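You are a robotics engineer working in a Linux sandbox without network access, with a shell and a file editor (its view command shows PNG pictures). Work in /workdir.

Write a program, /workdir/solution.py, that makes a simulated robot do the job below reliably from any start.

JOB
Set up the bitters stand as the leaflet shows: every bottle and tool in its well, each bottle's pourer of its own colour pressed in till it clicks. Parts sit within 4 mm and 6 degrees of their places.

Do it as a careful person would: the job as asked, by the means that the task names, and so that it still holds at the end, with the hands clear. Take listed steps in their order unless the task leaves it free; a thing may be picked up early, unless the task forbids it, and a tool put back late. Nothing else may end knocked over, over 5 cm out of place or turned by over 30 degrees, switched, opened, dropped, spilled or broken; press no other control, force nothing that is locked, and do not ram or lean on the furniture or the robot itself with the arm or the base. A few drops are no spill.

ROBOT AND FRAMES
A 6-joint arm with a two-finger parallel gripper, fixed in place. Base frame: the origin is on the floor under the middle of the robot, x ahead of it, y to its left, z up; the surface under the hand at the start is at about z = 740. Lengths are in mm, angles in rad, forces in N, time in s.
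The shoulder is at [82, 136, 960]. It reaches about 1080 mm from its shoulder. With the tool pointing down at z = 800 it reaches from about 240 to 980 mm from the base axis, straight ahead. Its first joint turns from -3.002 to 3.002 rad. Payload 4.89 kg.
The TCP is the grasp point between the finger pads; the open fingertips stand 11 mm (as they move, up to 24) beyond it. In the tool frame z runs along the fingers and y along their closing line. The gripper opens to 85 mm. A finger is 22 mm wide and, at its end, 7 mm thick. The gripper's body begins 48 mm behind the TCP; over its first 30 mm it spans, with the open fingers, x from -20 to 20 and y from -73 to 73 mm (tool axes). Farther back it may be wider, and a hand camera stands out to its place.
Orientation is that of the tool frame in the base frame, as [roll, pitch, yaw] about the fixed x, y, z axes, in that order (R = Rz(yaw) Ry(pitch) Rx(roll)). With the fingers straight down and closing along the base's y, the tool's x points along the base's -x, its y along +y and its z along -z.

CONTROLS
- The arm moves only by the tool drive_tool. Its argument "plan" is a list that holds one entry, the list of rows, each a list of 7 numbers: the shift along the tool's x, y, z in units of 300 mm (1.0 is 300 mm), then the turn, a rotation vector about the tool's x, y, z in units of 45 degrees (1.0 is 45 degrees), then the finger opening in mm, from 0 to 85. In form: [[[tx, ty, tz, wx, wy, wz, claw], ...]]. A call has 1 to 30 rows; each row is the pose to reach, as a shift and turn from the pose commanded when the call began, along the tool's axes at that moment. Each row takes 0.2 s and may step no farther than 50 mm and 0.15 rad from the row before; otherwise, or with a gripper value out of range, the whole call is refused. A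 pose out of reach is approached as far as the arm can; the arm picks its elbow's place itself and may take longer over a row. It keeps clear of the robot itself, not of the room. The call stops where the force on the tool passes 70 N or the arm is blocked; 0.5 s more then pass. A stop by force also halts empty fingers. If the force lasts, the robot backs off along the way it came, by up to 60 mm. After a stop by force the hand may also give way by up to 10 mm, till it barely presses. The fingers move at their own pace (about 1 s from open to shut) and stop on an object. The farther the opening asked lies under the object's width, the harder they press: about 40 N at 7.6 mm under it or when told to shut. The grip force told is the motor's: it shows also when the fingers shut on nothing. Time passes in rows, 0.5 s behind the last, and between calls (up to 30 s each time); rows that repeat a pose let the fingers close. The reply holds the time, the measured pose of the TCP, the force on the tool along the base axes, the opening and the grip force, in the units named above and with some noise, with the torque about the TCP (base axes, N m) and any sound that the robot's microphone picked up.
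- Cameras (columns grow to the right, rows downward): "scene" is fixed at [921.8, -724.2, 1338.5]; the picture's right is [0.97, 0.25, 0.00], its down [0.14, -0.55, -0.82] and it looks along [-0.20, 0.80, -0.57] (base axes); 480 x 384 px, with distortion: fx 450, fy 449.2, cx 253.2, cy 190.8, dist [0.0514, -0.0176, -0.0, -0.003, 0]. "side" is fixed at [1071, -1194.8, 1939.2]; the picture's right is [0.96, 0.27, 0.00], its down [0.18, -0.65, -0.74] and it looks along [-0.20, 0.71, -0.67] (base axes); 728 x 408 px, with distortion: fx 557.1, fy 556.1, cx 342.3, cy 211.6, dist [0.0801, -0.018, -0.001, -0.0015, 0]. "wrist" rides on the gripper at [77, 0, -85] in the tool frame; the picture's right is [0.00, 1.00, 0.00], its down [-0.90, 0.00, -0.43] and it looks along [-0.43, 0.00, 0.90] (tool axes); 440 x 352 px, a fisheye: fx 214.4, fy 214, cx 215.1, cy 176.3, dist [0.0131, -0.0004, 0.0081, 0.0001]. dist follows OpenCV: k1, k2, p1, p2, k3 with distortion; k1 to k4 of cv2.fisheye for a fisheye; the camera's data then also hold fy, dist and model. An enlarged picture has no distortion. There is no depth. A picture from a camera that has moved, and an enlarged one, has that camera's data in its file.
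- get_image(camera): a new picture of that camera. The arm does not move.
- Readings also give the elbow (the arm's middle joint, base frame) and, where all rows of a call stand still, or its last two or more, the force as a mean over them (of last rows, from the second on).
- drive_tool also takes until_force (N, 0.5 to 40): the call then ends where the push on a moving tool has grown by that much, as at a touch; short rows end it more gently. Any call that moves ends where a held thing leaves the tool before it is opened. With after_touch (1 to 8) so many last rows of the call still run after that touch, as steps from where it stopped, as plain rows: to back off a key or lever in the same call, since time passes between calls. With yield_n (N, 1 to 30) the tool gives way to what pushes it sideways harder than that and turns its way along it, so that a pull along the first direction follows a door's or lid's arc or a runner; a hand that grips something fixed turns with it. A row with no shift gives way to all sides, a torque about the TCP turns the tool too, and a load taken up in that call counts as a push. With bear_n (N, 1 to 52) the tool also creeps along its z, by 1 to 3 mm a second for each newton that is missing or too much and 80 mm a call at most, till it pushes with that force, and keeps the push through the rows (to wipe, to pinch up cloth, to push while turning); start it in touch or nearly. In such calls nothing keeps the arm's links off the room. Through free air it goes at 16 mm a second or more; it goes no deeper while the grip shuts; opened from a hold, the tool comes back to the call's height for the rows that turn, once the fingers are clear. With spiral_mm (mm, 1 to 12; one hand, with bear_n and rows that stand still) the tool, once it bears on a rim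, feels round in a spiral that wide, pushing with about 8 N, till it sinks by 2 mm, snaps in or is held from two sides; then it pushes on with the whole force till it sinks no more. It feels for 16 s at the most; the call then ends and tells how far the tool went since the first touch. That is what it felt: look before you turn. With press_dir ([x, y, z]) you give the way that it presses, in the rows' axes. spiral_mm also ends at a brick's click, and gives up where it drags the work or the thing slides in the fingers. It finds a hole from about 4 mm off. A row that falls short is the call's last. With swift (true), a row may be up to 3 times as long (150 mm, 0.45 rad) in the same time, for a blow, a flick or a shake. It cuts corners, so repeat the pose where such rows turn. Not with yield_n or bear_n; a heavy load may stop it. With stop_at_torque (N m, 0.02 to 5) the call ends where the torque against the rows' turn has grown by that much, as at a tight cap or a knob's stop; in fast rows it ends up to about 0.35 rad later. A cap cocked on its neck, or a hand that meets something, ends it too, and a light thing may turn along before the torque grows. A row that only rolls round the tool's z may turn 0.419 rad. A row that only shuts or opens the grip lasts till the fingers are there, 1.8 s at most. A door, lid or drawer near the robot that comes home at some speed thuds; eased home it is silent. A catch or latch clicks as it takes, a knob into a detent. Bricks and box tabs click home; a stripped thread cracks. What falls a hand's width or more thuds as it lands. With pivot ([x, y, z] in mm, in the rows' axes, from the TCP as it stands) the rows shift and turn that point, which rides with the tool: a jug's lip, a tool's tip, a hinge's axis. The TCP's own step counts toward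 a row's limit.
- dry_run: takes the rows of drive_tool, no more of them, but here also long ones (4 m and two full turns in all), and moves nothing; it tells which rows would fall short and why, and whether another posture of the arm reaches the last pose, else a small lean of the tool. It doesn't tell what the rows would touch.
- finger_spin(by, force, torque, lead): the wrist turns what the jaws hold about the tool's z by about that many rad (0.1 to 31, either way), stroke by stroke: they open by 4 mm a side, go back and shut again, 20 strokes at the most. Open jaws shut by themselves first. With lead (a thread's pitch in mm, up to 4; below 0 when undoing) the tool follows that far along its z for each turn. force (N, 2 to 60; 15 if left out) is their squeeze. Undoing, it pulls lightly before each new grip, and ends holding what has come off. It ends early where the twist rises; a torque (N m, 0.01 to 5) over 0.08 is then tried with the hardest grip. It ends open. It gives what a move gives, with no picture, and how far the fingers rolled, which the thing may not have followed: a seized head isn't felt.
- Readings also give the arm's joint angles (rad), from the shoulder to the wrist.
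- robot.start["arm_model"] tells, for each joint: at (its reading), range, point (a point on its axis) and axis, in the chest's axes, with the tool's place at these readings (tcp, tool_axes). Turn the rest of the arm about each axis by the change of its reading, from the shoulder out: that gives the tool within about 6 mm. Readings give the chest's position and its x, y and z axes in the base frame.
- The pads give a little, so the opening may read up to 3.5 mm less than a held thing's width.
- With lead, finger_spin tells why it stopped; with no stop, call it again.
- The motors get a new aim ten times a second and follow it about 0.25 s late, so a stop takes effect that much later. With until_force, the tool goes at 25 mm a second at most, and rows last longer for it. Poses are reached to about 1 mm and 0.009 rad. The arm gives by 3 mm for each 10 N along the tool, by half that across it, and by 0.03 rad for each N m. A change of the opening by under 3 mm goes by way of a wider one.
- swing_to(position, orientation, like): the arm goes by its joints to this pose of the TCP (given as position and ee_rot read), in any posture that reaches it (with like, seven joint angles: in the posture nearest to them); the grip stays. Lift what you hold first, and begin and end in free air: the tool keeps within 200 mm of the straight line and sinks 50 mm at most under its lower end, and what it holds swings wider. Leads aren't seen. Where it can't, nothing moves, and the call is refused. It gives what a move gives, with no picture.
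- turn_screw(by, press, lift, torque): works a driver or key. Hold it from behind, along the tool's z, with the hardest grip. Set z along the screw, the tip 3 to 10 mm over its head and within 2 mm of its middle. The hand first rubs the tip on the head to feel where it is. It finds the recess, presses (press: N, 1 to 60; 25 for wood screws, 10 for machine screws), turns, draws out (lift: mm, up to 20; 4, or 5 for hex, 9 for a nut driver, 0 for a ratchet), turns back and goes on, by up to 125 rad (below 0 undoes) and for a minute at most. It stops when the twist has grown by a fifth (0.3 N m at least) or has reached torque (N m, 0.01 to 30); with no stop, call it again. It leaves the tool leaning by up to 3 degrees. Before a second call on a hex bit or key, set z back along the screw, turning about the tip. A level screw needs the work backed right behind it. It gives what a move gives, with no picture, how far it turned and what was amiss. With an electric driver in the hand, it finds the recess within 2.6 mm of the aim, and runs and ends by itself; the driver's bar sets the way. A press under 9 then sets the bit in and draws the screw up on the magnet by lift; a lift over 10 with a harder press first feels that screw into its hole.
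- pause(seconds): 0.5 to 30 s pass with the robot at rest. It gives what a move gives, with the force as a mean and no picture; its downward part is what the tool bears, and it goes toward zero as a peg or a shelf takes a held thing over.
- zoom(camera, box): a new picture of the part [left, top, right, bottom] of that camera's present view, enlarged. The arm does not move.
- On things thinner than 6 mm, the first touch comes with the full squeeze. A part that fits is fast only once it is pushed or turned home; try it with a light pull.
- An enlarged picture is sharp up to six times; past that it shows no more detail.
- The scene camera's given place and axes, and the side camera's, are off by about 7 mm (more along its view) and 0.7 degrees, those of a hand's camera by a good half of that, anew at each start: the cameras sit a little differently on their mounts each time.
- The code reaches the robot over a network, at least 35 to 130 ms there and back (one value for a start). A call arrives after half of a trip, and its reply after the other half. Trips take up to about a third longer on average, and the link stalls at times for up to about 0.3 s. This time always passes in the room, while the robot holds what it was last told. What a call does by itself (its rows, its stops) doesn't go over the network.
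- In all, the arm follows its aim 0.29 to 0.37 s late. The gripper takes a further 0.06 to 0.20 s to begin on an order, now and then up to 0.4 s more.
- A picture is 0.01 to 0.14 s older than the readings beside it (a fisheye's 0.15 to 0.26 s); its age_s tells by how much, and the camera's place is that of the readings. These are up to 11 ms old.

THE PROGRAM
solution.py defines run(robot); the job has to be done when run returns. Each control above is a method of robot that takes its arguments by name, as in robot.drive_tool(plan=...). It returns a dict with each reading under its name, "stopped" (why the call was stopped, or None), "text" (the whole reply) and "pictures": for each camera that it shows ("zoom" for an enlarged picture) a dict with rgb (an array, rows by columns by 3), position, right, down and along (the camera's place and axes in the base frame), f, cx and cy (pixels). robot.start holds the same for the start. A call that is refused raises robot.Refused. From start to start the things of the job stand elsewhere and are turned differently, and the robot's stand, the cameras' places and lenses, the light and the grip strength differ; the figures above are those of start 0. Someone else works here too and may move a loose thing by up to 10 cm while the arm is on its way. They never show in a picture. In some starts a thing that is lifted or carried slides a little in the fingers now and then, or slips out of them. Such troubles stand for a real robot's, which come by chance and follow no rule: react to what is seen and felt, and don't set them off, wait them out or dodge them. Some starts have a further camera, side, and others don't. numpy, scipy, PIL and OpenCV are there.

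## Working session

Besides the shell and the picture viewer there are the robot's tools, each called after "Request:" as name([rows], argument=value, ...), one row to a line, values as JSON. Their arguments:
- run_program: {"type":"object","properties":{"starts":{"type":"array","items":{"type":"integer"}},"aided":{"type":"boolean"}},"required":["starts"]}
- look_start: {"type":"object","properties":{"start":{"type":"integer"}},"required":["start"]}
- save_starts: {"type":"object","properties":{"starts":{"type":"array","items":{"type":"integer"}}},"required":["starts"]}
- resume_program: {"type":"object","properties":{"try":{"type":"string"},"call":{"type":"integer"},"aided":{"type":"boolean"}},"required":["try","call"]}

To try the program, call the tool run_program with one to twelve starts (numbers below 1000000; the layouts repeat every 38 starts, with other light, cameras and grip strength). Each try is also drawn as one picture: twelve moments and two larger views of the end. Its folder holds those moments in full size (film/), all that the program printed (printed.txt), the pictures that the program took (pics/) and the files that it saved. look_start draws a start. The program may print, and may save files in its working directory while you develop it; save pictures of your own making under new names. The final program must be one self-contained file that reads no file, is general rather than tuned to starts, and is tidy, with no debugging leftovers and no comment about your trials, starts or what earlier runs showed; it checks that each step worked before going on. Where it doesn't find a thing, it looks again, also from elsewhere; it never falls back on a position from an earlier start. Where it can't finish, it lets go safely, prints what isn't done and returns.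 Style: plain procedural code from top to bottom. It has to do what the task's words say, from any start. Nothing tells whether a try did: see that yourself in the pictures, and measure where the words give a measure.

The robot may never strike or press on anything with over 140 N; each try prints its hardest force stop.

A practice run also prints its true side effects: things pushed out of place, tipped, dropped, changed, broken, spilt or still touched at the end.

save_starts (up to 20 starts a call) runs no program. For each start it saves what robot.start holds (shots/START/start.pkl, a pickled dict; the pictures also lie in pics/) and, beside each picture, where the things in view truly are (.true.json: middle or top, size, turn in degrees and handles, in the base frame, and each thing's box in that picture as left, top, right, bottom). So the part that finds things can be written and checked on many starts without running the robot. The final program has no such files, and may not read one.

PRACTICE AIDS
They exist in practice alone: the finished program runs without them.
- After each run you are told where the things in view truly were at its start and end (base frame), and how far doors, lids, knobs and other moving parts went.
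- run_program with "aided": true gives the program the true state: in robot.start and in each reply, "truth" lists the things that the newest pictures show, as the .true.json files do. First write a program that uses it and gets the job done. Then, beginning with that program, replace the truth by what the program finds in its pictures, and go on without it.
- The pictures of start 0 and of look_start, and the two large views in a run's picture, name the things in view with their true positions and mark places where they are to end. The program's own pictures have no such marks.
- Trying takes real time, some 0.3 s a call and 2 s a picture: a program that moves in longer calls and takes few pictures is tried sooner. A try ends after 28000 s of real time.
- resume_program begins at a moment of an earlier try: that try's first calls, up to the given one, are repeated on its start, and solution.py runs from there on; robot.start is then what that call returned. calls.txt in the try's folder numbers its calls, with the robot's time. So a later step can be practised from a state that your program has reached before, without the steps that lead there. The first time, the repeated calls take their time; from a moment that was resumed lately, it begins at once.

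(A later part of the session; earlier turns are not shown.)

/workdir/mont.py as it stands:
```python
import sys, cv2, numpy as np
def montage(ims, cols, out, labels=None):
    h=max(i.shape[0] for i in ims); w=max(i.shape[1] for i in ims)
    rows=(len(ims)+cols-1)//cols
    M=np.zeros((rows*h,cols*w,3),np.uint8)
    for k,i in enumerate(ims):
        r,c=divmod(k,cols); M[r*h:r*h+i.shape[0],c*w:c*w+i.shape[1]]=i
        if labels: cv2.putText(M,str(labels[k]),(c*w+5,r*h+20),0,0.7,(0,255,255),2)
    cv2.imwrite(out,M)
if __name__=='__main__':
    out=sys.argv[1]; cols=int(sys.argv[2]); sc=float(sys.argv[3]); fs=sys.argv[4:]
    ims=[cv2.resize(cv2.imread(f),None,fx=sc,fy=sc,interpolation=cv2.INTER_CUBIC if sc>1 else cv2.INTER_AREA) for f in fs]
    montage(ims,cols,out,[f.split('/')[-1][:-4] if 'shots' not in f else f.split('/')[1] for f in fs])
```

```bash
cd /workdir && cat src/d_edges.py; cat dev/util.py; cat src/[a-y]_*.py dev/aid.py > solution.py
```

```text
# ---------------------------------------------------------------- exact poses from edges

def circle(x, y, z, radius, spacing):
    """Points on a level circle, with their tangents."""
    a = np.linspace(0, 2 * np.pi, max(12, int(2 * np.pi * radius / spacing)), endpoint=False)
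    return (np.c_[x + radius * np.cos(a), y + radius * np.sin(a), z + 0 * a], np.c_[-np.sin(a), np.cos(a), 0 * a])


def line(a, b, spacing):
    a, b = np.array(a, float), np.array(b, float)
    count = max(1, int(np.linalg.norm(b - a) / spacing))
    return a + (np.arange(count)[:, None] + 0.5) / count * (b - a), np.tile(unit(b - a), (count, 1))


def border(x, y, z, spacing):
    """The sides of a level rectangle, clockwise."""
    corners = [(-x, -y, z), (-x, y, z), (x, y, z), (x, -y, z)]
    return [line(a, b, spacing) for a, b in zip(corners, corners[1:] + corners[:1])]


def joined(pieces):
    return np.vstack([p for p, _ in pieces]), np.vstack([t for _, t in pieces])


def spout_outline(eye):
    pieces = []
    for a, b in zip(SPOUT, SPOUT[1:]):
        points, tangents = line((a[0], 0, a[1]), (b[0], 0, b[1]), 1.0)
        radii = np.interp(points[:, 2], SPOUT[:, 1], SPOUT[:, 2])[:, None]
        across = np.cross(tangents, unit(points - eye))
        if np.linalg.norm(across[0]) > 0.2:
            pieces += [(points + side * radii * unit(across), tangents) for side in (-1, 1)]
    end = pose((SPOUT[-1, 0], 0, SPOUT[-1, 1]), turn_between(UP, tangents[0]))
    points, tangents = circle(0, 0, 0, SPOUT[-1, 2], 0.8)
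    return pieces + [(apply(end, points), tangents @ end[:3, :3].T)]


def round_outline(kind, eye, with_spout):
    """The edges of a round part that an eye sees, all in the part's own frame."""
    heights, radii = np.array(PROFILE[kind], float).T
    spacing = 1.5 if kind == "pourer" else 2.5
    pieces = [circle(0, 0, z, np.interp(z, heights, radii), spacing) for z in RIMS[kind]]
    pieces += [circle(0, 0, 125, 9.4, spacing)] if kind == "bottle" else []
    off_axis, bearing = np.hypot(eye[0], eye[1]) + 1e-6, np.arctan2(eye[1], eye[0])
    slopes = np.diff(radii) / np.diff(heights)
    cosines = (radii[:-1] + slopes * (eye[2] - heights[:-1])) / off_axis  # where each cone turns from the eye
    for z0, z1, r0, r1, cosine in zip(heights, heights[1:], radii, radii[1:], cosines):
        if abs(cosine) < 0.95:
            for a in (bearing - np.arccos(cosine), bearing + np.arccos(cosine)):
                x, y = np.cos(a), np.sin(a)
                pieces.append(line((r0 * x, r0 * y, z0), (r1 * x, r1 * y, z1), spacing))
    for z, r, below, above in zip(heights[1:], radii[1:], cosines, cosines[1:]):
        if z not in RIMS[kind]:
            points, tangents = circle(0, 0, z, r, spacing)
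            facing = points[:, :2] @ eye[:2] / (r * off_axis)
            on_edge = (facing > below) != (facing > above)
            pieces.append((points[on_edge], tangents[on_edge]))
    points, tangents = joined(pieces)
    seen = np.ones(len(points), bool)
    if kind == "pourer" and with_spout:
        seen = first_hit(solids_of(kind, np.eye(4))[2:], eye, points) > 1
        points, tangents = joined([(points[seen], tangents[seen])] + spout_outline(eye))
    ray = points[:, None] + unit(eye - points)[:, None] * np.geomspace(1, 140, 40)[:, None]
    inside = np.hypot(ray[..., 0], ray[..., 1]) < np.interp(ray[..., 2], heights + 0.01, radii, 0, 0) - 0.3
    seen = ~inside.any(1)
    return points[seen], tangents[seen]


def outline(name, eye, with_spout=False):
    """Points on a thing's visible edges and their tangents, in its own frame."""
    kind = kind_of(name)
    if kind == "stand":
        return joined([circle(x, y, STAND_HEIGHT, r, 3) for x, y, r in WELLS.values()] + border(155, 80, STAND_HEIGHT, 8))
    if kind == "block":
        holes = [circle(x, y, z, 9.5, 4) for x, y, z in grid((-35, 35), (-35, 35), BLOCK_HEIGHT)]
        return joined(holes + border(60, 60, BLOCK_HEIGHT, 6))
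    if kind == "leaflet":
        corners = apply(solids_of(name, np.eye(4))[0][1], [(x, -2.5, z) for x, z in
                                                           ((210, 140), (210, -150), (-210, -150), (-210, 140))])
        return joined([line(a, b, 8) for a, b in zip(corners, corners[1:])])
    return round_outline(kind, eye, with_spout)


def find_edges(name, T, view, others, reach, with_spout=False):
    """For each visible outline point: its place, the direction across the edge, how far along that the
    picture's edge lies, whether there is one, and the size of a pixel there."""
    eye = view["pose"][:3, 3]
    points, tangents = outline(name, apply(inverse(T), eye), with_spout)
    points, tangents = apply(T, points), tangents @ T[:3, :3].T
    across = unit(np.cross(points - eye, tangents))
    seen = in_frame(view, project(view, points), 4)
    for side in (-1, 1):
        seen &= first_hit(others + view["robot"], eye, points + side * across) > 0.99
    points, across = points[seen], across[seen]
    if not len(points):
        return points, across, np.zeros(0), np.zeros(0, bool), np.zeros(0)
    pixel = 1 / np.linalg.norm(project(view, points + across) - project(view, points), axis=1)
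    reach = max(reach, 1.5 * np.median(pixel))
    steps = np.linspace(-reach, reach, 25) * 1.2
    step = steps[1] - steps[0]
    blur = max(0.7, 0.8 * step / np.median(pixel))
    tones = sample(cv2.GaussianBlur(view["lab"], (0, 0), blur),
                   project(view, points[:, None] + across[:, None] * steps[:, None]))
    slope = (tones[:, 4:] - tones[:, :-4]) * (blur * pixel / (4 * step))[:, None, None]
    strength = np.linalg.norm(slope, axis=2)
    if name == "stand":
        in_well = np.abs(apply(inverse(T), points)[:, :2] / [155, 80]).max(1) < 0.99
        strength[in_well] = np.maximum(slope[in_well, :, 0], 0)
    elif name not in PARTS:
        strength = np.maximum(slope[..., 0], 0)
    steps = steps[2:-2]
    before, here, after = strength[:, :-2], strength[:, 1:-1], strength[:, 2:]
    peaks = np.where((here >= before) & (here > after), here * np.exp(-(steps[1:-1] / reach) ** 2), 0)
    row, best = np.arange(len(points)), peaks.argmax(1)
    a, b, c = before[row, best], here[row, best], after[row, best]
    offset = steps[best + 1] + step * np.clip((c - a) / (2 * (2 * b - a - c) + 1e-6), -0.5, 0.5)
    return points, across, offset, peaks[row, best] > 0.5, pixel


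def robust_solve(rows, values, noise, prior, drift, tolerance):
    """Least squares that plays down values more than tolerance off; prior holds drift + answer near 0."""
    x = np.zeros(rows.shape[1])
    for widen in (4, 2, 1.5, 1, 1, 1):
        weight = 1 / noise ** 2 / (1 + ((values - rows @ x) / (tolerance * widen)) ** 2) ** 2
        normal = rows.T @ (rows * weight[:, None]) + np.diag(prior ** -2.0)
        x = np.linalg.solve(normal, rows.T @ (values * weight) - drift / prior ** 2)
    return x


def fit_edges(name, T, views, others, freedom, reaches=(3, 2, 1.2, 0.8, 0.8), with_spout=False):
    """Moves a pose till the thing's outline lies on the pictures' edges. freedom holds the shift and the
    turn to be expected, about the thing's own axes. Returns the pose and the share of outline confirmed."""
    middle = pose((0, 0, MIDDLE.get(kind_of(name), 0)))
    drift, share = np.zeros(6), 0.0
    for reach in reaches:
        found = [find_edges(name, T, view, others, reach, with_spout) for view in views]
        points, across, offset, good, pixel = (np.concatenate(column) for column in zip(*found))
        if good.sum() < 12:
            return T, 0.0
        share = np.mean(good & (np.abs(offset) < 0.3 + 0.8 * pixel))
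        own, way = apply(inverse(T @ middle), points[good]), across[good] @ T[:3, :3]
        x = robust_solve(np.c_[way, np.cross(own, way)], offset[good], 0.5 + 2 * pixel[good],
                         np.array(freedom, float), drift, 0.35 * reach + 0.5 * pixel[good])
        T, drift = T @ middle @ pose(x[:3], x[3:]) @ inverse(middle), drift + x
    return T, share


def calibrate(stand, views, mounts):
    """Fits the stand's pose together with how each camera really sits on its mount."""
    cameras = sorted({view["camera"] for view in views})
    prior = np.array([50, 50, 0.2] + [7, 7, 14, 0.012, 0.012, 0.012] * len(cameras))
    drift = np.zeros(len(prior))
    for reach in (14, 10, 7, 4, 2.5, 1.5, 1.2, 1.2):
        rows, values, pixels, shares = [], [], [], {}
        for view in views:
            view["pose"] = view["given"] @ mounts[view["camera"]]
            points, across, offset, good, pixel = find_edges("stand", stand, view, [], reach)
            shares.setdefault(view["camera"], []).extend(good & (np.abs(offset) < 0.3 + 0.8 * pixel))
            row = np.zeros((len(points), len(prior)))
            row[:, :3] = np.c_[across[:, :2], np.cross(points - stand[:3, 3], across)[:, 2]]
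            own, way = apply(inverse(view["pose"]), points), across @ view["pose"][:3, :3]
            first = 3 + 6 * cameras.index(view["camera"])
            row[:, first:first + 6] = -np.c_[way, np.cross(own, way)]
            rows.append(row[good])
            values.append(offset[good])
            pixels.append(pixel[good])
        pixels = np.concatenate(pixels)
        x = robust_solve(np.vstack(rows), np.concatenate(values), 0.3 + pixels, prior, drift,
                         0.3 * reach + 0.3 * pixels)
        drift += x
        stand = pose(stand[:3, 3] + [x[0], x[1], 0], (0, 0, heading(stand) + x[2]))
        for camera, change in zip(cameras, x[3:].reshape(-1, 6)):
            mounts[camera] = mounts[camera] @ pose(change[:3], change[3:])
    return stand, {camera: np.mean(marks) if marks else 0.0 for camera, marks in shares.items()}


# ---------------------------------------------------------------- finding and measuring the parts

# What fit_edges may change: shifts along and turns about the thing's own axes.
ON_FLOOR, ANY_WAY, SHIFT_ONLY = (5, 5, 0.3, 1e-5, 1e-5, 1e-5), (4, 4, 4, 0.2, 0.2, 0.2), (1, 1, 1, 1e-5, 1e-5, 1e-5)


def aim_spout(name, T, views, others):
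    """Turns a pourer about its axis till its spout's outline has the most contrast in the views."""
    yaws = np.arange(0, 2 * np.pi, np.pi / 90)
    support = np.zeros(len(yaws))
    for view in views:
        eye, tones = view["pose"][:3, 3], cv2.GaussianBlur(view["lab"], (0, 0), 1.0)
        as_seen = fit_edges(name, T, [view], others, SHIFT_ONLY, (1.2, 0.8))[0]
        options = [as_seen @ pose(turn=(0, 0, yaw)) for yaw in yaws]
        outlines = [joined(spout_outline(apply(inverse(option), eye))) for option in options]
        points, tangents = joined([(apply(option, p), t @ option[:3, :3].T) for option, (p, t) in zip(options, outlines)])
        across = 0.3 * unit(np.cross(points - eye, tangents))
        contrast = np.linalg.norm(sample(tones, project(view, points + across))
                                  - sample(tones, project(view, points - across)), axis=1)
        worth = (contrast / (contrast + 6) - 0.25) * in_sight(view, points, others)[1]
        support += [piece.mean() for piece in np.split(worth, np.cumsum([len(p) for p, _ in outlines])[:-1])]
    return T @ pose(turn=(0, 0, yaws[ndimage.gaussian_filter1d(support, 1.2, mode="wrap").argmax()]))


def measure(name, place, views, world, rough=False):
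    """The pose of a part near a place, standing or fallen, and how sure that is from 0 to 1: first from its
    colours, then from its edges. Returns (sureness, pose)."""
    upright, others, kind = standing(name, place, world), solids_but(world, name), kind_of(name)
    likely = likeness(name, middle_of(name, upright), views, world)

    def colours(T):
        return np.nan_to_num(likely(T))

    def fitted(T, freedom, reaches):
        T, share = fit_edges(name, T, views, others, freedom, reaches)
        return share * min(1.0, colours(T) / 0.7), T

    def walk(way):
        return lambda T, step: standing(name, T[:3, 3] + step * np.array(way), world)
    upright = climb(colours, upright, [walk((4, 0, 0)), walk((0, 4, 0))], rounds=3)[1]
    options = [fitted(upright, ON_FLOOR, (4, 3, 2, 1.2, 0.8))]
    if options[0][0] < 0.8 and not rough:
        options += [fitted(shifted(upright, way), ON_FLOOR, (3, 2, 1.2, 0.8)) for way in circle(0, 0, 0, 5, 3)[0][::2]]
    best = max(options, key=lambda option: option[0])
    if best[0] < (0.82 if kind == "pourer" else 0.55):
        guesses = sorted(fallen(name, upright[:3, 3] if colours(upright) > 0.4 else place, world), key=colours)
        moves = [slide(4 * way) for way in np.eye(3)] + [swivel(0.2 * way, MIDDLE[kind]) for way in np.eye(3)]
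        for guess in guesses[-2 if rough else -8:]:
            for start in (guess, climb(colours, guess, moves, rounds=2)[1])[rough:]:
                sureness, T = fitted(start, ANY_WAY, (4, 3, 3, 2, 2, 1.2, 0.8)[3 * rough:])
                if 0.15 < lean(T) < 2.1 and sureness - 0.06 > best[0]:
                    best = sureness - 0.06, T
    sureness, T = best
    if kind == "pourer" and not rough:
        T = aim_spout(name, T, [view for view in views if "model" not in view], others)
        if lean(T) > 0.15:
            T = fit_edges(name, T, views, others, ANY_WAY, (1, 0.7), with_spout=True)[0]
    return sureness, T


def fit_held(name, views, world, tool, pinch):
    """The pose of a part in the fingers, which may have slid or swung about the pinch. Returns (sureness, pose)."""
    start, others = world[name], solids_but(world, name)
    likely = likeness(name, middle_of(name, start), views, world)
    x, y, z = tool[:3, :3].T
    moves = [slide(5 * x), slide(5 * z), swivel(0.1 * y, pinch[2])]
    across = apply(inverse(pose(turn=start[:3, :3])), y)
    facing = pose(turn=(0, 0, np.arctan2(across[1], across[0]) - np.pi / 2))  # turns the part's y to the closing line
    freedom = (3, 0.7, 1.5, 0.02, 0.06, 1e-5) if abs(across[2]) < 0.5 else (2, 2, 1, 0.1, 0.1, 1e-5)
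    options = []
    for doubt, guess in ((0, start), (0.05, climb(lambda T: np.nan_to_num(likely(T)), start, moves, 3)[1])):
        T, share = fit_edges(name, guess @ facing, views, others, freedom, (3, 3, 2, 1.2, 0.8, 0.6))
        options.append((share - doubt, T @ inverse(facing)))
    sureness, T = max(options, key=lambda option: option[0])
    return sureness, aim_spout(name, T, views[:1], others) if kind_of(name) == "pourer" else T


def search_parts(names, views, world):
    """Looks for parts all round the stand and puts those that it finds into the world. Returns their scores."""
    xs, ys, levels = np.arange(-480, 481, 5), np.arange(-360, 361, 5), (14, 24, 50, 70, 90, 1)
    fixed, scores = solids_but(world, *PARTS), {}
    last_seen = {name: world.pop(name) for name in names if name in world}
    layers = np.array([shades_at(views, apply(world["stand"], grid(xs, ys, z)), fixed) for z in levels])
    layers = dict(zip(SHADES, layers.transpose(2, 0, 1).reshape(-1, len(levels), len(xs), len(ys))))
    pale = ndimage.gaussian_filter(layers["white"][-1] + layers["wood"][-1] - 0.4 * layers["any"][-1], 12)
    spans = {"bottle": [(0, 1, 2, 3), (1,), (3,)], "thimble": [(0, 2, 3), (1,), (3,)],
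             "muddler": [(1, 2, 3, 4), (0,), (2,)], "mister": [(4,), (0,), (2,)],
             "pourer": [(1,), (0,), (2,)]}  # the levels that it fills standing, lying and lying on the stand
    for name in sorted(names, key=lambda name: list(spans).index(kind_of(name))):
        shades, telling = shades_of(name)
        others, guesses, ranks = solids_but(world, "stand", "block", name), [], []
        for count, span in zip((6, 3, 3), spans[kind_of(name)]):
            votes = layers[shades[telling]][list(span)].mean(0) * (pale < 0)  # only over the grey table
            votes = ndimage.gaussian_filter(votes, STACK[kind_of(name)][telling][2] / 12)
            peaks = np.argwhere((votes == ndimage.maximum_filter(votes, 7)) & (votes > 0.1))
            peaks = [(votes[i, j], apply(world["stand"], (xs[i], ys[j], levels[span[0]]))) for i, j in peaks]
            peaks = sorted((peak for peak in peaks if clearance(pose(peak[1]), np.zeros((1, 3)), others) > 3),
                           key=lambda peak: -peak[0])
            guesses += [place for vote, place in peaks[:count] if vote > 0.45 * peaks[0][0]
                        and all(np.linalg.norm((place - old)[:2]) > 20 for old in guesses)]
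        for place in guesses:
            upright = standing(name, place, world)
            score = likeness(name, middle_of(name, upright), views, world)
            ranks.append(np.nanmax([0] + [score(T) for T in [upright] + fallen(name, place, world)[-12::2]]))
        found = [measure(name, guesses[k], views, world, rough=True) for k in np.argsort(ranks)[::-1][:3]
                 if ranks[k] > 0.7 * max(ranks)]
        scores[name], T = max(found, key=lambda option: option[0], default=(0, None))
        if scores[name] > 0.3:
            world[name] = T
    world.update({name: T for name, T in last_seen.items() if name not in world})
    return scores
import glob, pickle, sys, time, json
def load(files=None):
    src=''.join(open(f).read() for f in sorted(glob.glob('/workdir/src/[a-y]_*.py')))
    import os
    if not os.path.exists('/workdir/dev/_all.py') or open('/workdir/dev/_all.py').read()!=src: open('/workdir/dev/_all.py','w').write(src)
load()
from _all import *
import _all
np.set_printoptions(precision=2,suppress=True,linewidth=200)
def oldview(p,mounts):
    v=dict(p); v['camera']=p['cam']; v['given']=camera_pose(p); v['pose']=v['given']@mounts[p['cam']]
    v['lab']=cv2.cvtColor(p['rgb'].astype(np.float32)/255,cv2.COLOR_RGB2Lab)
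    v['robot']=moved(pose(p['p'],p['R']),hand_solids(p['width'])[:-2 if p['cam']=='wrist' else None]); return v
NAMES={'bitters stand':'stand','thimble measure':'thimble','citrus mister':'mister','wooden muddler':'muddler','bitters leaflet':'leaflet','pourer block':'block'}
def tname(n): return NAMES.get(n,n.replace('small ',''))
def tpose(t):
    return pose([*t['centre'][:2],t['foot_top_z'][0]],(0,0,np.radians(t['yaw'])))
def dots(im,view,P,col=(0,255,255),sc=1):
    for u in project(view,P):
        x,y=int(round((u[0]+.5)*sc-.5)),int(round((u[1]+.5)*sc-.5))
        if 0<=x<im.shape[1]-1 and 0<=y<im.shape[0]-1: im[y:y+2,x:x+2]=col
    return im
def bgr(view,sc=1): return cv2.resize(view['rgb'][...,::-1].copy(),None,fx=sc,fy=sc,interpolation=cv2.INTER_CUBIC)
def draw(im,view,name,T,col=(0,255,255),sc=1,spout=True):
    P,_=outline(name,apply(inverse(T),view['pose'][:3,3]),spout); return dots(im,view,apply(T,P),col,sc)
def wire(im,view,solids,col=(0,255,255),sc=1):
    for s in solids:
        u=project(view,skin(s,6)); u=u[u[:,0]>-9000]
        if len(u)>2: cv2.polylines(im,[cv2.convexHull(((u+.5)*sc-.5).round().astype(np.int32))],True,col,1)
    return im
sys.path.insert(0,'/workdir')
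from mont import montage
def lastrun(k=-1): return sorted(glob.glob('/workdir/runs/*'))[k]
DATA=sorted(glob.glob('/workdir/runs/00[89]_*'),key=lambda d:int(d.split('start')[1]))
def getlog(d):
    D=pickle.load(open(d+'/log.pkl','rb'))
    for v in D['log']:
        v['lab']=cv2.cvtColor(v['rgb'].astype(np.float32)/255,cv2.COLOR_RGB2Lab)
        if 'mounts' in D: v['pose']=v['given']@D['mounts'][v['camera']]
    D['truth']=D['log'][-1]['truth']; D['W']={n:true_pose(t) for n,t in D['truth'].items()}; D['n']=int(d.split('start')[1])
    return D
def true_pose(t):
    T=pose((0,0,0),(0,0,np.radians(t['yaw']))); T[:3,3]=np.array(t['centre'])-[0,0,t['size'][2]/2]
    if not t['tilt']: T[2,3]=t['foot_top_z'][0]
    return T
def startviews(n):
    S=pickle.load(open(f'/workdir/shots/{n}/start.pkl','rb'))
    class R: start=S
    job=begin(R); T={}
    for f in glob.glob(f'/workdir/shots/{n}/pics/*.true.json')+glob.glob(f'/workdir/shots/{n}/*.true.json'):
        J=json.load(open(f))
        for t in (J if isinstance(J,list) else J.get('things',[])): T[tname(t['name'])]=t
    return job,[make_view(job,c,p) for c,p in S['pictures'].items()],T
def perr(A,B,sym=2*np.pi):
    d=A[:3,3]-B[:3,3]; return f'({d[0]:.1f},{d[1]:.1f},{np.degrees((heading(A)-heading(B)+sym/2)%sym-sym/2):.1f})'
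PAL=np.array([(0,110,255),(0,0,255),(120,170,200),(0,230,230),(0,200,0),(255,60,0),(200,0,160),(255,255,255),(70,0,0),(0,0,0)],np.float32)
def shadeim(v):
    s=v['shades']; w=s.copy(); w[...,-1]=0; w[...,2]*=1-w[...,3]; t=w.sum(-1,keepdims=True)
    return ((w@PAL+np.maximum(1-t,0)*110)/np.maximum(t,1)).astype(np.uint8)
COL={'orange':(0,120,255),'green':(0,170,0),'purple':(200,0,160),'blue':(255,80,0),'thimble':(60,90,180),'mister':(0,200,220),'muddler':(20,50,100),'stand':(90,150,200),'block':(150,150,150),'leaflet':(0,0,0)}
def topview(W,c,span=130,px=450,extra=()):
    im=np.full((px,px,3),255,np.uint8); R=inverse(pose(c,W['stand'][:3,:3])); k=px/2/span
    def poly(s,col):
        p=apply(R,skin(s,5)); cv2.polylines(im,[cv2.convexHull((np.c_[p[:,0],-p[:,1]]*k+px/2).astype(np.int32))],True,col,1)
    for n,T in W.items():
        for s in solids_of(n,T): poly(s,COL[n.split()[0]])
    for s in extra: poly(s,(0,0,255))
    b=apply(R,(0,0,740)); b=unit(b[:2]*[1,-1]); cv2.arrowedLine(im,(40,40),tuple((40+35*b).astype(int)),(0,0,0),2)
    return im
```

Request:
run_program(starts=[9], aided=true)

```text
start 9: the program ran to its end; ended at 705 s after 391 calls; force stops 0; side effects: none; picture: runs/010_start9/film.png
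truly, at the start (base frame, mm): bitters stand middle [688.0, -6.0, 760.0], turned -44.0 degrees; small orange bottle middle [463.0, 191.0, 802.0], turned -37.0 degrees; small green bottle middle [669.0, 268.0, 802.0], turned -175.0 degrees; small purple bottle middle [550.0, -113.0, 802.0], turned 179.0 degrees; small blue bottle middle [409.0, 122.0, 802.0], turned 63.0 degrees; thimble measure middle [788.0, -194.0, 778.0], turned -161.0 degrees; citrus mister middle [862.0, -282.0, 791.0], turned 28.0 degrees; wooden muddler middle [748.0, -247.0, 808.0], turned 154.0 degrees; orange pourer middle [615.0, -183.0, 773.0], turned 174.0 degrees; green pourer middle [851.0, -217.0, 773.0], turned 82.0 degrees; purple pourer middle [791.0, -322.0, 773.0], turned 28.0 degrees; blue pourer middle [660.0, -146.0, 773.0], turned -137.0 degrees
truly, at the end (base frame, mm): bitters stand middle [688.0, -6.0, 760.0], turned -44.0 degrees; small orange bottle middle [630.0, 101.0, 810.0], turned -51.0 degrees; small green bottle middle [686.0, 48.0, 810.0], turned 172.0 degrees; small purple bottle middle [742.0, -5.0, 810.0], turned -165.0 degrees; small blue bottle middle [800.0, -60.0, 810.0], turned 49.0 degrees; thimble measure middle [599.0, 14.0, 786.0], turned -159.0 degrees; citrus mister middle [657.0, -40.0, 799.0], turned 44.0 degrees; wooden muddler middle [712.0, -92.0, 816.0], turned 170.0 degrees; orange pourer middle [630.0, 101.0, 889.0], turned -44.0 degrees; green pourer middle [686.0, 48.0, 889.0], turned -46.0 degrees; purple pourer middle [742.0, -5.0, 889.0], turned -44.0 degrees; blue pourer middle [800.0, -60.0, 889.0], turned -47.0 degrees; bitters leaflet middle [898.0, 100.0, 873.0], turned -44.0 degrees; pourer block middle [884.0, -141.0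, 753.0], turned -45.0 degrees
Done: all parts are in their places.
calls 391 pictures 156 real 1547
```

```bash
cd /workdir && cat runs/010_start9/trace.txt | cut -c1-200; du -sh runs/010_start9; df -h . | tail -1
```

```text
[19 29s r82] calibrate stand [687.9  -5.6 740. ] lean 0.0 yaw -44 err [-0.1  0.4  0. ] tilt 0 {'wrist': 1.0, 'scene': 1.0}
[19 29s r85] locate_fixed leaflet [901.5 104.9 740. ] lean 0.0 yaw -44 err [ 3.5  4.9 -0.5] tilt 0 0.81
[19 29s r87] locate_fixed block [ 884.1 -140.9  740. ] lean 0.0 yaw -45 err [0.1 0.1 0.5] tilt 0 0.88
[19 29s r115] search_parts 
      0.84 orange bottle [462.7 192.8 740. ] lean 0.0 yaw 0 err [-0.3  1.8  0.5] tilt 0
      0.92 green bottle [669.4 269.1 740. ] lean 0.0 yaw -0 err [0.4 1.1 0.5] tilt 0
      0.93 purple bottle [ 549.9 -112.2  739.9] lean 0.0 yaw -0 err [-0.1  0.8  0.4] tilt 0
      0.84 blue bottle [409.2 123.3 740.1] lean 0.0 yaw 0 err [0.2 1.3 0.6] tilt 0
      0.95 thimble [ 788.  -193.4  740. ] lean 0.0 yaw 0 err [0.  0.6 0.5] tilt 0
      0.91 muddler [ 748.5 -246.8  740.1] lean 0.0 yaw -0 err [0.5 0.2 0.6] tilt 0
      0.88 mister [ 862.3 -281.9  740.1] lean 0.0 yaw 0 err [0.3 0.1 0.1] tilt 0
      0.97 orange pourer [ 615.1 -182.5  740.1] lean 0.0 yaw 0 err [0.1 0.5 0.6] tilt 0 yaw 174.0
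      0.92 green pourer [ 851.3 -216.5  740. ] lean 0.0 yaw -0 err [0.3 0.5 0.5] tilt 0 yaw 82.0
      0.96 purple pourer [ 790.9 -321.9  740. ] lean 0.0 yaw 0 err [-0.1  0.1  0.5] tilt 0 yaw 28.0
      0.98 blue pourer [ 659.8 -145.   740.1] lean 0.0 yaw -0 err [-0.2  1.   0.6] tilt 0 yaw -137.0
[19 29s r115] fetch > orange bottle
[24 66s r144] measure 1v 0.79 orange bottle [463.  191.3 740. ] lean 0.0 yaw -0 err [0.  0.3 0.5] tilt 0
[24 66s r145] grip > orange bottle cost 0.0 w25 open 43 tilt 0
[30 79s r151] grip True w25.2 tcp err [-0.3 -0.1 -0.5]
[32 81s r160] fit_held 1v 0.92 orange bottle [464.4 189.4 791.8] lean 0.4 yaw -0 err [-0.7 -0.1 -0.7] tilt 0 change [-0.4 -0.2 -0.9]
[36 87s r183] fit_held 1v 0.89 orange bottle [631.8 103.5 801.8] lean 0.4 yaw -13 err [-0.4  0.2 -0.7] tilt 0 change [0.3 0.3 0.3]
[38 87s r195] carry [629.2 102.4 748. ]
[41 91s r201]    ~ stopped in row 10: the force on the tool changed by as much  [] [629.9 100.9 878.5] [-0.2, 1.0, -1.4] w 25.2
[41 94s r201] lower left -0.7 xy [ 0.3 -0.6] F [-0.66  0.53  3.06] M [0.02, -0.01, -0.01]
[44 97s r211] measure 1v 0.82 orange bottle [629.2 102.  748. ] lean 0.0 yaw -0 err [0.2 1.  0.5] tilt 0
[44 97s r211] confirm_seated orange bottle True
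[44 97s r211] set_up orange bottle True
[44 97s r211] fetch > green bottle
[49 102s r233] measure 1v 0.81 green bottle [668.4 268.3 740. ] lean 0.0 yaw -0 err [-0.6  0.3  0.5] tilt 0
[49 102s r234] grip > green bottle cost 0.1 w25 open 43 tilt 0
[56 117s r243] grip True w25.4 tcp err [-0.  -0.8 -0.7]
[58 119s r254] fit_held 1v 0.89 green bottle [670.  268.9 791.3] lean 0.3 yaw -0 err [0.3 1.1 0.8] tilt 0 change [-0.1  0.8  0.4]
[62 126s r281] fit_held 1v 0.91 green bottle [685.2  48.7 803.4] lean 0.2 yaw -14 err [0.4 0.5 0.9] tilt 0 change [-0.6 -0.1  0.4]
[64 126s r293] carry [685.3  48.9 748. ]
[71 135s r308]    ~ stopped in row 10: the force on the tool changed by as much  [] [685.8  46.4 878.5] [-0.4, 0.3, -1.9] w 25.4
[71 137s r308] lower left 1.0 xy [ 0.9 -0.9] F [-0.63  0.99  2.96] M [0.0, 0.03, 0.01]
[74 141s r321] measure 1v 0.76 green bottle [686.1  48.2 748. ] lean 0.0 yaw -0 err [0.1 1.2 0.5] tilt 0
[74 141s r321] confirm_seated green bottle True
[74 141s r321] set_up green bottle True
[74 141s r321] fetch > purple bottle
[79 147s r345] measure 1v 0.85 purple bottle [ 549.7 -111.9  740. ] lean 0.0 yaw 0 err [-0.3  1.1  0.5] tilt 0
[79 147s r345] grip > purple bottle cost 0.0 w25 open 43 tilt 0
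[87 162s r357] grip True w25.0 tcp err [-0.2  0.8 -0.4]
[89 164s r368] fit_held 1v 0.87 purple bottle [ 550.7 -110.3  791.9] lean 0.9 yaw 0 err [-0.3  0.7  0.3] tilt 1 change [-0.1 -0.5  0.5]
[93 170s r397] fit_held 1v 0.88 purple bottle [743.   -6.9 803.3] lean 0.4 yaw 16 err [0.1 1.5 0.8] tilt 0 change [ 0.3 -0.2  0.3]
[95 170s r410] carry [742.   -4.9 748. ]
[100 176s r420]    ~ stopped in row 10: the force on the tool changed by as much  [] [742.6  -6.6 878.6] [0.3, -0.3, -1.1] w 25.0
[100 179s r420] lower left 0.8 xy [ 0.2 -0. ] F [0.08 0.89 1.57] M [-0.05, 0.01, -0.04]
[103 182s r436] measure 1v 0.31 purple bottle [742.1  -5.  748.1] lean 0.0 yaw -0 err [0.1 1.  0.6] tilt 0
[103 182s r436] examine > purple bottle
[106 193s r460] measure 2v 0.54 purple bottle [742.2  -5.1 748.1] lean 0.0 yaw 0 err [0.2 0.9 0.6] tilt 0
[106 193s r460] confirm_seated purple bottle True
[106 193s r460] set_up purple bottle True
[106 193s r460] fetch > blue bottle
[111 204s r489] measure 1v 0.85 blue bottle [409.9 122.6 740. ] lean 0.0 yaw 0 err [0.9 0.6 0.5] tilt 0
[111 204s r490] grip > blue bottle cost 0.0 w25 open 43 tilt 0
[118 218s r499] grip True w25.7 tcp err [-0.1  0.4  0.5]
[120 219s r512] fit_held 1v 0.85 blue bottle [410.3 122.3 792.6] lean 0.6 yaw -0 err [ 0.4 -0.1  0.1] tilt 1 change [ 0.1 -0.4  0.1]
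[125 230s r548] fit_held 1v 0.88 blue bottle [796.7 -59.3 800.1] lean 0.1 yaw -14 err [ 0.7 -0.4  0.6] tilt 0 change [-0.1 -0.2  0.4]
[127 230s r561] carry [798.9 -59.2 748. ]
[130 234s r569]    ~ stopped in row 10: the force on the tool changed by as much  [] [800.4 -60.6 879.6] [-0.9, 0.7, -1.9] w 25.7
[130 237s r569] lower left 0.5 xy [ 1.6 -0.8] F [-0.5   0.77  1.61] M [0.0, 0.04, 0.03]
[133 240s r581] measure 1v 0.71 blue bottle [800.2 -59.7 748. ] lean 0.0 yaw 0 err [0.2 0.3 0.5] tilt 0
[133 240s r581] confirm_seated blue bottle True
[133 240s r581] set_up blue bottle True
[133 240s r581] fetch > orange pourer
[138 247s r605] measure 1v 0.95 orange pourer [ 615.8 -182.7  740. ] lean 0.0 yaw 174 err [0.8 0.3 0.5] tilt 0 yaw 174.0
[138 247s r606] grip > orange pourer cost 1.2 w30 open 48 tilt 0
[144 263s r618] grip True w30.0 tcp err [ 0.2 -0.5 -0.6]
[146 266s r629] fit_held 1v 0.91 orange pourer [ 616.2 -181.5  884.2] lean 0.2 yaw 174 err [1.2 0.6 0.7] tilt 0 yaw 174.0 change [0.1 0.4 0.2]
[151 276s r656] fit_held 1v 0.91 orange pourer [630.1 104.1 896.1] lean 0.1 yaw 142 err [-0.8  1.1 -0.4] tilt 0 yaw -44.0 change [ 0.6  0.9 -0.2]
[156 286s r685] fit_held 1v 0.90 orange pourer [629.6 103.5 894.8] lean 0.2 yaw 131 err [ 0.5 -0.3  0.3] tilt 0 yaw 131.0 change [0.1 1.2 0.1]
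[161 297s r716] fit_held 1v 0.91 orange pourer [630.4 102.9 895.2] lean 0.2 yaw -44 err [ 0.3  0.9 -0.3] tilt 0 yaw -44.0 change [0.3 1.3 0. ]
[163 297s r728] carry [629.6 102.1 855. ]
[166 301s r734]    ~ stopped in row 7: the force on the tool changed by as much a ['heard: snap'] [629.  100.8 894. ] [-0.8, 0.6, 1.2] w 30.0
[166 303s r734] lower left 0.4 xy [ 0.2 -0.8] F [-2.54  0.91  6.54] M [0.02, 0.02, 0.02]
[169 307s r744] measure 1v 0.94 orange pourer [629.4 102.  855.1] lean 0.0 yaw 130 err [-0.6  1.  -0.4] tilt 0 yaw -44.0
[169 307s r744] examine > orange pourer
[172 315s r762] measure 2v 0.80 orange pourer [630.4 101.6 855.3] lean 0.0 yaw -42 err [ 0.4  0.6 -0.2] tilt 0 yaw -44.0
[172 315s r762] confirm_seated orange pourer True
[172 315s r762] set_up orange pourer True
[172 315s r762] fetch > green pourer
[172 315s r764] travel FAILED
[176 324s r788] measure 1v 0.95 green pourer [ 851.6 -216.8  740. ] lean 0.0 yaw 80 err [0.6 0.2 0.5] tilt 0 yaw 82.0
[181 334s r815] measure 2v 0.97 green pourer [ 851.7 -216.5  740. ] lean 0.0 yaw 82 err [0.7 0.5 0.5] tilt 0 yaw 82.0
[181 334s r818] grip > green pourer cost 3.1 w30 open 48 tilt 26
[189 355s r835] grip True w29.6 tcp err [ 0.1 -0.1  0.9]
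[191 358s r845] fit_held 1v 0.99 green pourer [ 850.7 -214.9  884.9] lean 0.3 yaw 82 err [0.9 1.2 0.4] tilt 0 yaw 81.0 change [0.2 0.1 0.2]
[196 367s r875] fit_held 1v 1.00 green pourer [687.   50.6 895.2] lean 0.5 yaw -41 err [ 0.1 -0.1 -0.3] tilt 0 yaw -44.0 change [ 0.2  0.8 -0.1]
[198 367s r887] carry [686.3  47.8 855. ]
[204 375s r898]    ~ stopped in row 7: the force on the tool changed by as much a ['heard: snap'] [687.3  39.7 893.7] [0.2, -0.2, 0.6] w 29.6
[204 377s r898] lower left 0.3 xy [ 0.4 -0.4] F [-1.09  0.24  4.23] M [-0.05, 0.05, 0.03]
[207 380s r909] measure 1v 0.26 green pourer [686.3  47.7 855.1] lean 0.0 yaw -46 err [ 0.3 -0.3 -0.4] tilt 0 yaw -46.0
[207 380s r909] examine > green pourer
[210 391s r926] measure 2v 0.27 green pourer [686.3  47.7 855.2] lean 0.0 yaw -44 err [ 0.3 -0.3 -0.3] tilt 0 yaw -46.0
[212 399s r941] measure 3v 0.48 green pourer [686.8  48.5 855.5] lean 0.0 yaw -46 err [0.8 0.5 0. ] tilt 0 yaw -46.0
[212 399s r941] confirm_seated green pourer False
[212 399s r941] fetch > green pourer
[217 409s r967] measure 1v 0.88 green pourer [686.   49.2 855.1] lean 0.0 yaw -46 err [ 0.   1.2 -0.4] tilt 0 yaw -46.0
[218 409s r978] measure 1v 0.88 green pourer [686.   49.1 855.1] lean 0.0 yaw -46 err [ 0.   1.1 -0.4] tilt 0 yaw -46.0
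[218 409s r978] examine > green pourer
[221 420s r990] measure 2v 0.72 green pourer [686.8  48.7 855.3] lean 0.0 yaw -46 err [ 0.8  0.7 -0.2] tilt 0 yaw -46.0
[221 420s r990] confirm_seated green pourer True
[221 420s r990] set_up green pourer True
[221 420s r990] fetch > purple pourer
[226 429s r1011] measure 1v 0.99 purple pourer [ 791.2 -321.4  740. ] lean 0.0 yaw 28 err [0.2 0.6 0.5] tilt 0 yaw 28.0
[226 429s r1011] grip > purple pourer cost 1.1 w30 open 48 tilt 0
[233 446s r1023] grip True w29.7 tcp err [-0.1  0.5  0.6]
[235 449s r1032] fit_held 1v 0.90 purple pourer [ 790.9 -323.7  884.1] lean 0.4 yaw 28 err [0.9 1.1 0.6] tilt 0 yaw 28.0 change [0.2 0.1 0.4]
[240 457s r1057] fit_held 1v 0.92 purple pourer [743.3  -4.2 894.3] lean 0.3 yaw -44 err [ 0.2 -0.4  0.8] tilt 0 yaw -44.0 change [-0.5  0.5 -0.2]
[242 457s r1068] carry [742.3  -5.2 855.1]
[244 460s r1073]    ~ stopped in row 7: the force on the tool changed by as much a ['heard: snap'] [742.8  -5.9 895.2] [0.4, 0.3, -1.2] w 29.7
[244 462s r1073] lower left 0.5 xy [-0.3 -0.2] F [ 0.26 -0.27  2.79] M [-0.07, -0.07, 0.0]
[247 466s r1082] measure 1v 0.84 purple pourer [742.4  -4.3 855.2] lean 0.0 yaw -42 err [ 0.4  0.7 -0.3] tilt 0 yaw -44.0
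[247 466s r1082] confirm_seated purple pourer True
[247 466s r1082] set_up purple pourer True
[247 466s r1082] fetch > blue pourer
[252 472s r1101] measure 1v 0.95 blue pourer [ 660.5 -145.   740. ] lean 0.0 yaw -138 err [0.5 1.  0.5] tilt 0 yaw -137.0
[252 472s r1101] grip > blue pourer cost 1.1 w30 open 48 tilt 0
[260 491s r1111] grip True w30.1 tcp err [ 0.7 -0.1  1. ]
[262 494s r1118] fit_held 1v 0.92 blue pourer [ 661.4 -143.9  885.1] lean 0.3 yaw -136 err [1.3 0.2 0.6] tilt 0 yaw -137.0 change [0.1 0.3 0.3]
[266 500s r1138] fit_held 1v 0.92 blue pourer [800.9 -60.  896.3] lean 0.5 yaw -42 err [ 0.7  0.7 -0.2] tilt 0 yaw -45.0 change [0.6 0.2 0.1]
[268 500s r1149] carry [800.1 -58.9 855. ]
[272 506s r1155]    ~ stopped in row 7: the force on the tool changed by as much a ['heard: snap'] [799.8 -57.8 895.5] [0.9, -0.7, 0.3] w 30.1
[272 508s r1155] lower left 0.5 xy [0.  0.3] F [-1.31  0.65  3.72] M [0.06, 0.03, -0.01]
[275 511s r1165] measure 1v 0.95 blue pourer [800.3 -58.3 855.1] lean 0.0 yaw -46 err [ 0.3  1.7 -0.4] tilt 0 yaw -47.0
[275 511s r1165] examine > blue pourer
[278 520s r1181] measure 2v 0.75 blue pourer [800.4 -59.5 855.2] lean 0.0 yaw -46 err [ 0.4  0.5 -0.3] tilt 0 yaw -47.0
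[278 520s r1181] confirm_seated blue pourer True
[278 520s r1181] set_up blue pourer True
[278 520s r1181] fetch > muddler
[283 528s r1201] measure 1v 0.99 muddler [ 749.1 -247.   740. ] lean 0.0 yaw -0 err [ 1.1 -0.   0.5] tilt 0
[283 528s r1201] grip > muddler cost 0.0 w21 open 39 tilt 0
[290 541s r1209] grip True w20.4 tcp err [-0.6  0.2 -0.4]
[292 543s r1215] fit_held 1v 0.98 muddler [ 750.7 -247.   793.2] lean 0.2 yaw 0 err [ 1.  -0.1 -0.3] tilt 0 change [ 0.4 -0.3  0.2]
[296 548s r1235] fit_held 1v 0.98 muddler [713.  -91.2 800. ] lean 0.1 yaw 16 err [ 1.  -0.3 -0.5] tilt 0 change [ 0.   0.6 -0.2]
[298 548s r1244] carry [713.5 -92.  748. ]
[309 561s r1259]    ~ stopped in row 10: the force on the tool changed by as much  [] [712.5 -92.3 877.7] [-0.5, -0.7, 0.4] w 20.4
[309 564s r1259] lower left -0.2 xy [0.5 0. ] F [-0.3   0.53  2.85] M [0.03, 0.03, -0.01]
[312 567s r1266] measure 1v 0.96 muddler [713.6 -92.3 748. ] lean 0.0 yaw -0 err [ 1.6 -0.3  0.5] tilt 0
[312 567s r1266] confirm_seated muddler True
[312 567s r1266] set_up muddler True
[312 567s r1266] fetch > mister
[317 573s r1282] measure 1v 0.99 mister [ 862.6 -281.7  740. ] lean 0.0 yaw 0 err [0.6 0.3 0. ] tilt 0
[317 573s r1282] grip > mister cost 0.0 w32 open 50 tilt 0
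[324 588s r1290] grip True w32.0 tcp err [ 0.1 -0.4  0.4]
[326 591s r1297] fit_held 1v 0.96 mister [ 862.1 -281.6  849.9] lean 0.1 yaw -0 err [ 1.1  0.3 -0.1] tilt 0 change [0.3 0.4 0.4]
[331 599s r1319] fit_held 1v 0.95 mister [655.8 -41.9 800.1] lean 0.1 yaw 17 err [0.7 0.1 0.1] tilt 0 change [ 0.1  0.  -0.2]
[333 599s r1327] carry [657.2 -38.2 748. ]
[336 603s r1332]    ~ stopped in row 10: the force on the tool changed by as much  [] [658.4 -39.4 821. ] [-0.3, 0.1, -0.8] w 32.0
[336 606s r1332] lower left 0.2 xy [ 1.5 -0.9] F [-1.21  0.44  3.04] M [-0.02, -0.03, -0.02]
[339 610s r1342] measure 1v 0.34 mister [658.4 -39.1 748. ] lean 0.0 yaw 0 err [1.4 0.9 0. ] tilt 0
[339 610s r1342] examine > mister
[342 622s r1353] measure 2v 0.57 mister [658.1 -39.1 748.2] lean 0.0 yaw -0 err [1.1 0.9 0.2] tilt 0
[342 622s r1353] confirm_seated mister True
[342 622s r1353] set_up mister True
[342 622s r1353] fetch > thimble
[347 628s r1371] measure 1v 0.91 thimble [ 787.7 -193.   739.9] lean 0.0 yaw -0 err [-0.3  1.   0.4] tilt 0
[347 628s r1371] grip > thimble cost 0.0 w40 open 58 tilt 0
[354 644s r1383] grip True w39.9 tcp err [0.  0.4 0.7]
[356 646s r1390] fit_held 1v 0.86 thimble [ 787.2 -191.5  843.9] lean 1.0 yaw 0 err [-1.3  1.9 -2.6] tilt 0 change [-0.3  1.4 -2.4]
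[361 654s r1415] fit_held 1v 0.96 thimble [602.4  14.5 801.1] lean 0.5 yaw 1 err [-0.8  1.8 -2.4] tilt 1 change [ 0.2 -0.1  0.1]
[363 654s r1425] carry [600.4  15.8 748. ]
[366 658s r1432]    ~ stopped in row 10: the force on the tool changed by as much  [] [600.5  12.9 825. ] [-0.5, 1.3, 0.2] w 39.9
[366 661s r1432] lower left -1.6 xy [-1.1 -0.2] F [-3.1   2.48  1.43] M [0.02, 0.03, 0.03]
[369 665s r1441] measure 1v 0.91 thimble [600.   14.7 748. ] lean 0.0 yaw 0 err [1.  0.7 0.5] tilt 0
[369 665s r1441] confirm_seated thimble True
[369 665s r1441] set_up thimble True
[369 665s r1441] review > 
[386 686s r1516] examine > purple bottle
[388 696s r1527] measure 1v 0.70 purple bottle [742.2  -3.  748. ] lean 0.0 yaw -0 err [0.2 2.  0.5] tilt 0
[391 705s r1541] measure 2v 0.66 purple bottle [741.7  -3.9 748. ] lean 0.0 yaw 0 err [-0.3  1.1  0.5] tilt 0
[391 705s r1547] END
80M	runs/010_start9
/dev/vda        252G  2.1G   80G   3% /
```

View /workdir/runs/010_start9/film.png

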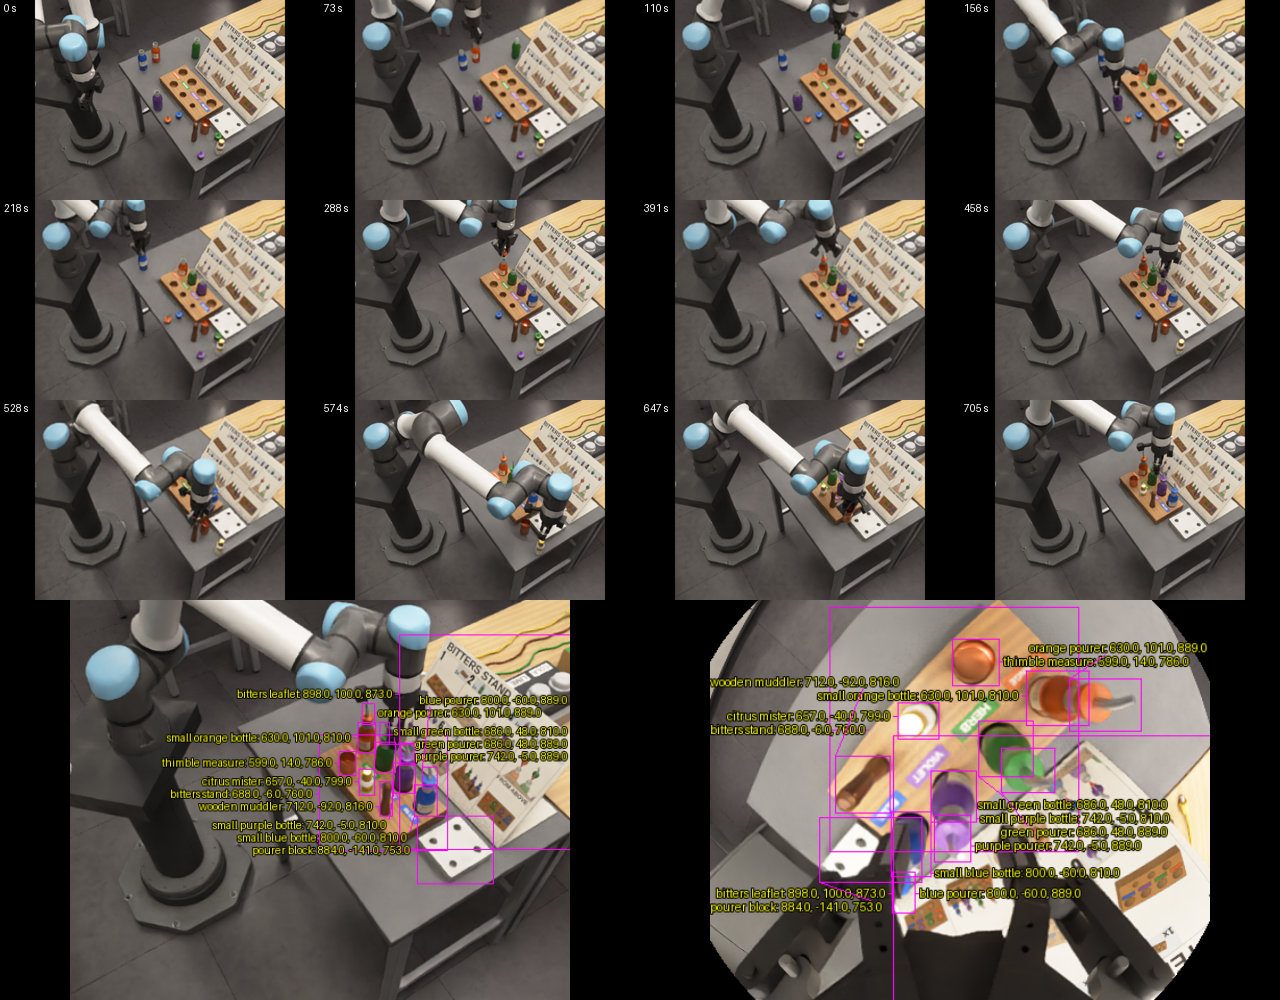

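```bash
cd /workdir && ls runs/010_start9; ls runs/010_start9/pics | wc -l; ls -l --time-style=full-iso runs/010_start9/pics | sed -n 30,60p | awk '{print $5,$7,$9}'; sed -n 20,46p runs/010_start9/calls.txt | cut -c1-150; for d in runs/00[89]_*; do echo $d $(ls $d/pics | wc -l) $(stat -c %y $d/calls.txt | cut -c12-19) $(cat $d/printed.txt | tail -1 | cut -c1-50); done
```

```text
calls.txt
film
film.png
log.pkl
pics
printed.txt
solution.py
trace.txt
318
196 00:00:00.000000000 022_zoom.json
294888 00:00:00.000000000 022_zoom.png
274 00:00:00.000000000 026_wrist.json
198441 00:00:00.000000000 026_wrist.png
271 00:00:00.000000000 027_scene.json
275264 00:00:00.000000000 027_scene.png
198 00:00:00.000000000 028_zoom.json
210445 00:00:00.000000000 028_zoom.png
199 00:00:00.000000000 038_zoom.json
205575 00:00:00.000000000 038_zoom.png
275 00:00:00.000000000 039_wrist.json
195867 00:00:00.000000000 039_wrist.png
271 00:00:00.000000000 040_scene.json
275349 00:00:00.000000000 040_scene.png
201 00:00:00.000000000 043_zoom.json
226158 00:00:00.000000000 043_zoom.png
276 00:00:00.000000000 044_wrist.json
209964 00:00:00.000000000 044_wrist.png
271 00:00:00.000000000 045_scene.json
277014 00:00:00.000000000 045_scene.png
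200 00:00:00.000000000 052_zoom.json
219123 00:00:00.000000000 052_zoom.png
273 00:00:00.000000000 056_wrist.json
204965 00:00:00.000000000 056_wrist.png
271 00:00:00.000000000 057_scene.json
274672 00:00:00.000000000 057_scene.png
199 00:00:00.000000000 058_zoom.json
210837 00:00:00.000000000 058_zoom.png
200 00:00:00.000000000 069_zoom.json
214962 00:00:00.000000000 069_zoom.png
277 00:00:00.000000000 070_wrist.json
20 63.7 s drive_tool
21 66.2 s drive_tool
22 66.3 s get_image
23 66.5 s get_image
24 67.5 s zoom
25 69.6 s drive_tool
26 70.9 s drive_tool
27 72.9 s drive_tool
28 75.3 s drive_tool
29 76.5 s drive_tool
30 78.8 s drive_tool
31 80.7 s drive_tool
32 80.8 s zoom
33 81.3 s get_image
34 81.7 s get_image
35 86.8 s drive_tool
36 86.8 s zoom
37 87.4 s get_image
38 87.7 s get_image
39 90.0 s drive_tool
40 91.1 s drive_tool
41 93.6 s drive_tool
42 95.2 s drive_tool
43 97.1 s drive_tool
44 97.2 s zoom
45 101.0 s drive_tool
46 102.5 s drive_tool
runs/008_start0 70 00:00:00 [0.64883162 0.48276087 0. ] {'wrist': np.fl
runs/009_start10 70 00:00:00 [-0.65622871 0.45085419 0. ] {'wrist': np
runs/009_start13 70 00:00:00 [0.03080999 1.27807632 0. ] {'wrist': np.fl
runs/009_start15 70 00:00:00 [-0.90724937 0.77686706 0. ] {'wrist': np
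runs/009_start17 70 00:00:00 [-0.94577402 -0.42725022 0. ] {'wrist': np
runs/009_start2 70 00:00:00 [-0.34770135 -0.16453614 0. ] {'wrist': np
runs/009_start20 70 00:00:00 [-1.4628935 0.37449028 0. ] {'wrist': np
runs/009_start23 70 00:00:00 [0.78976008 0.89991745 0. ] {'wrist': np.fl
runs/009_start3 70 00:00:00 [0.33369342 1.05040206 0. ] {'wrist': np.fl
runs/009_start37 70 00:00:00 [-0.65994645 -0.1853227 0. ] {'wrist': np
runs/009_start4 70 00:00:00 [0.7155211 0.42386139 0. ] {'wrist': np.fl
runs/009_start7 70 00:00:00 [-0.36196139 0.91889982 0. ] {'wrist': np
runs/009_start8 70 00:00:00 [-0.35423664 -0.63252307 0. ] {'wrist': np
```

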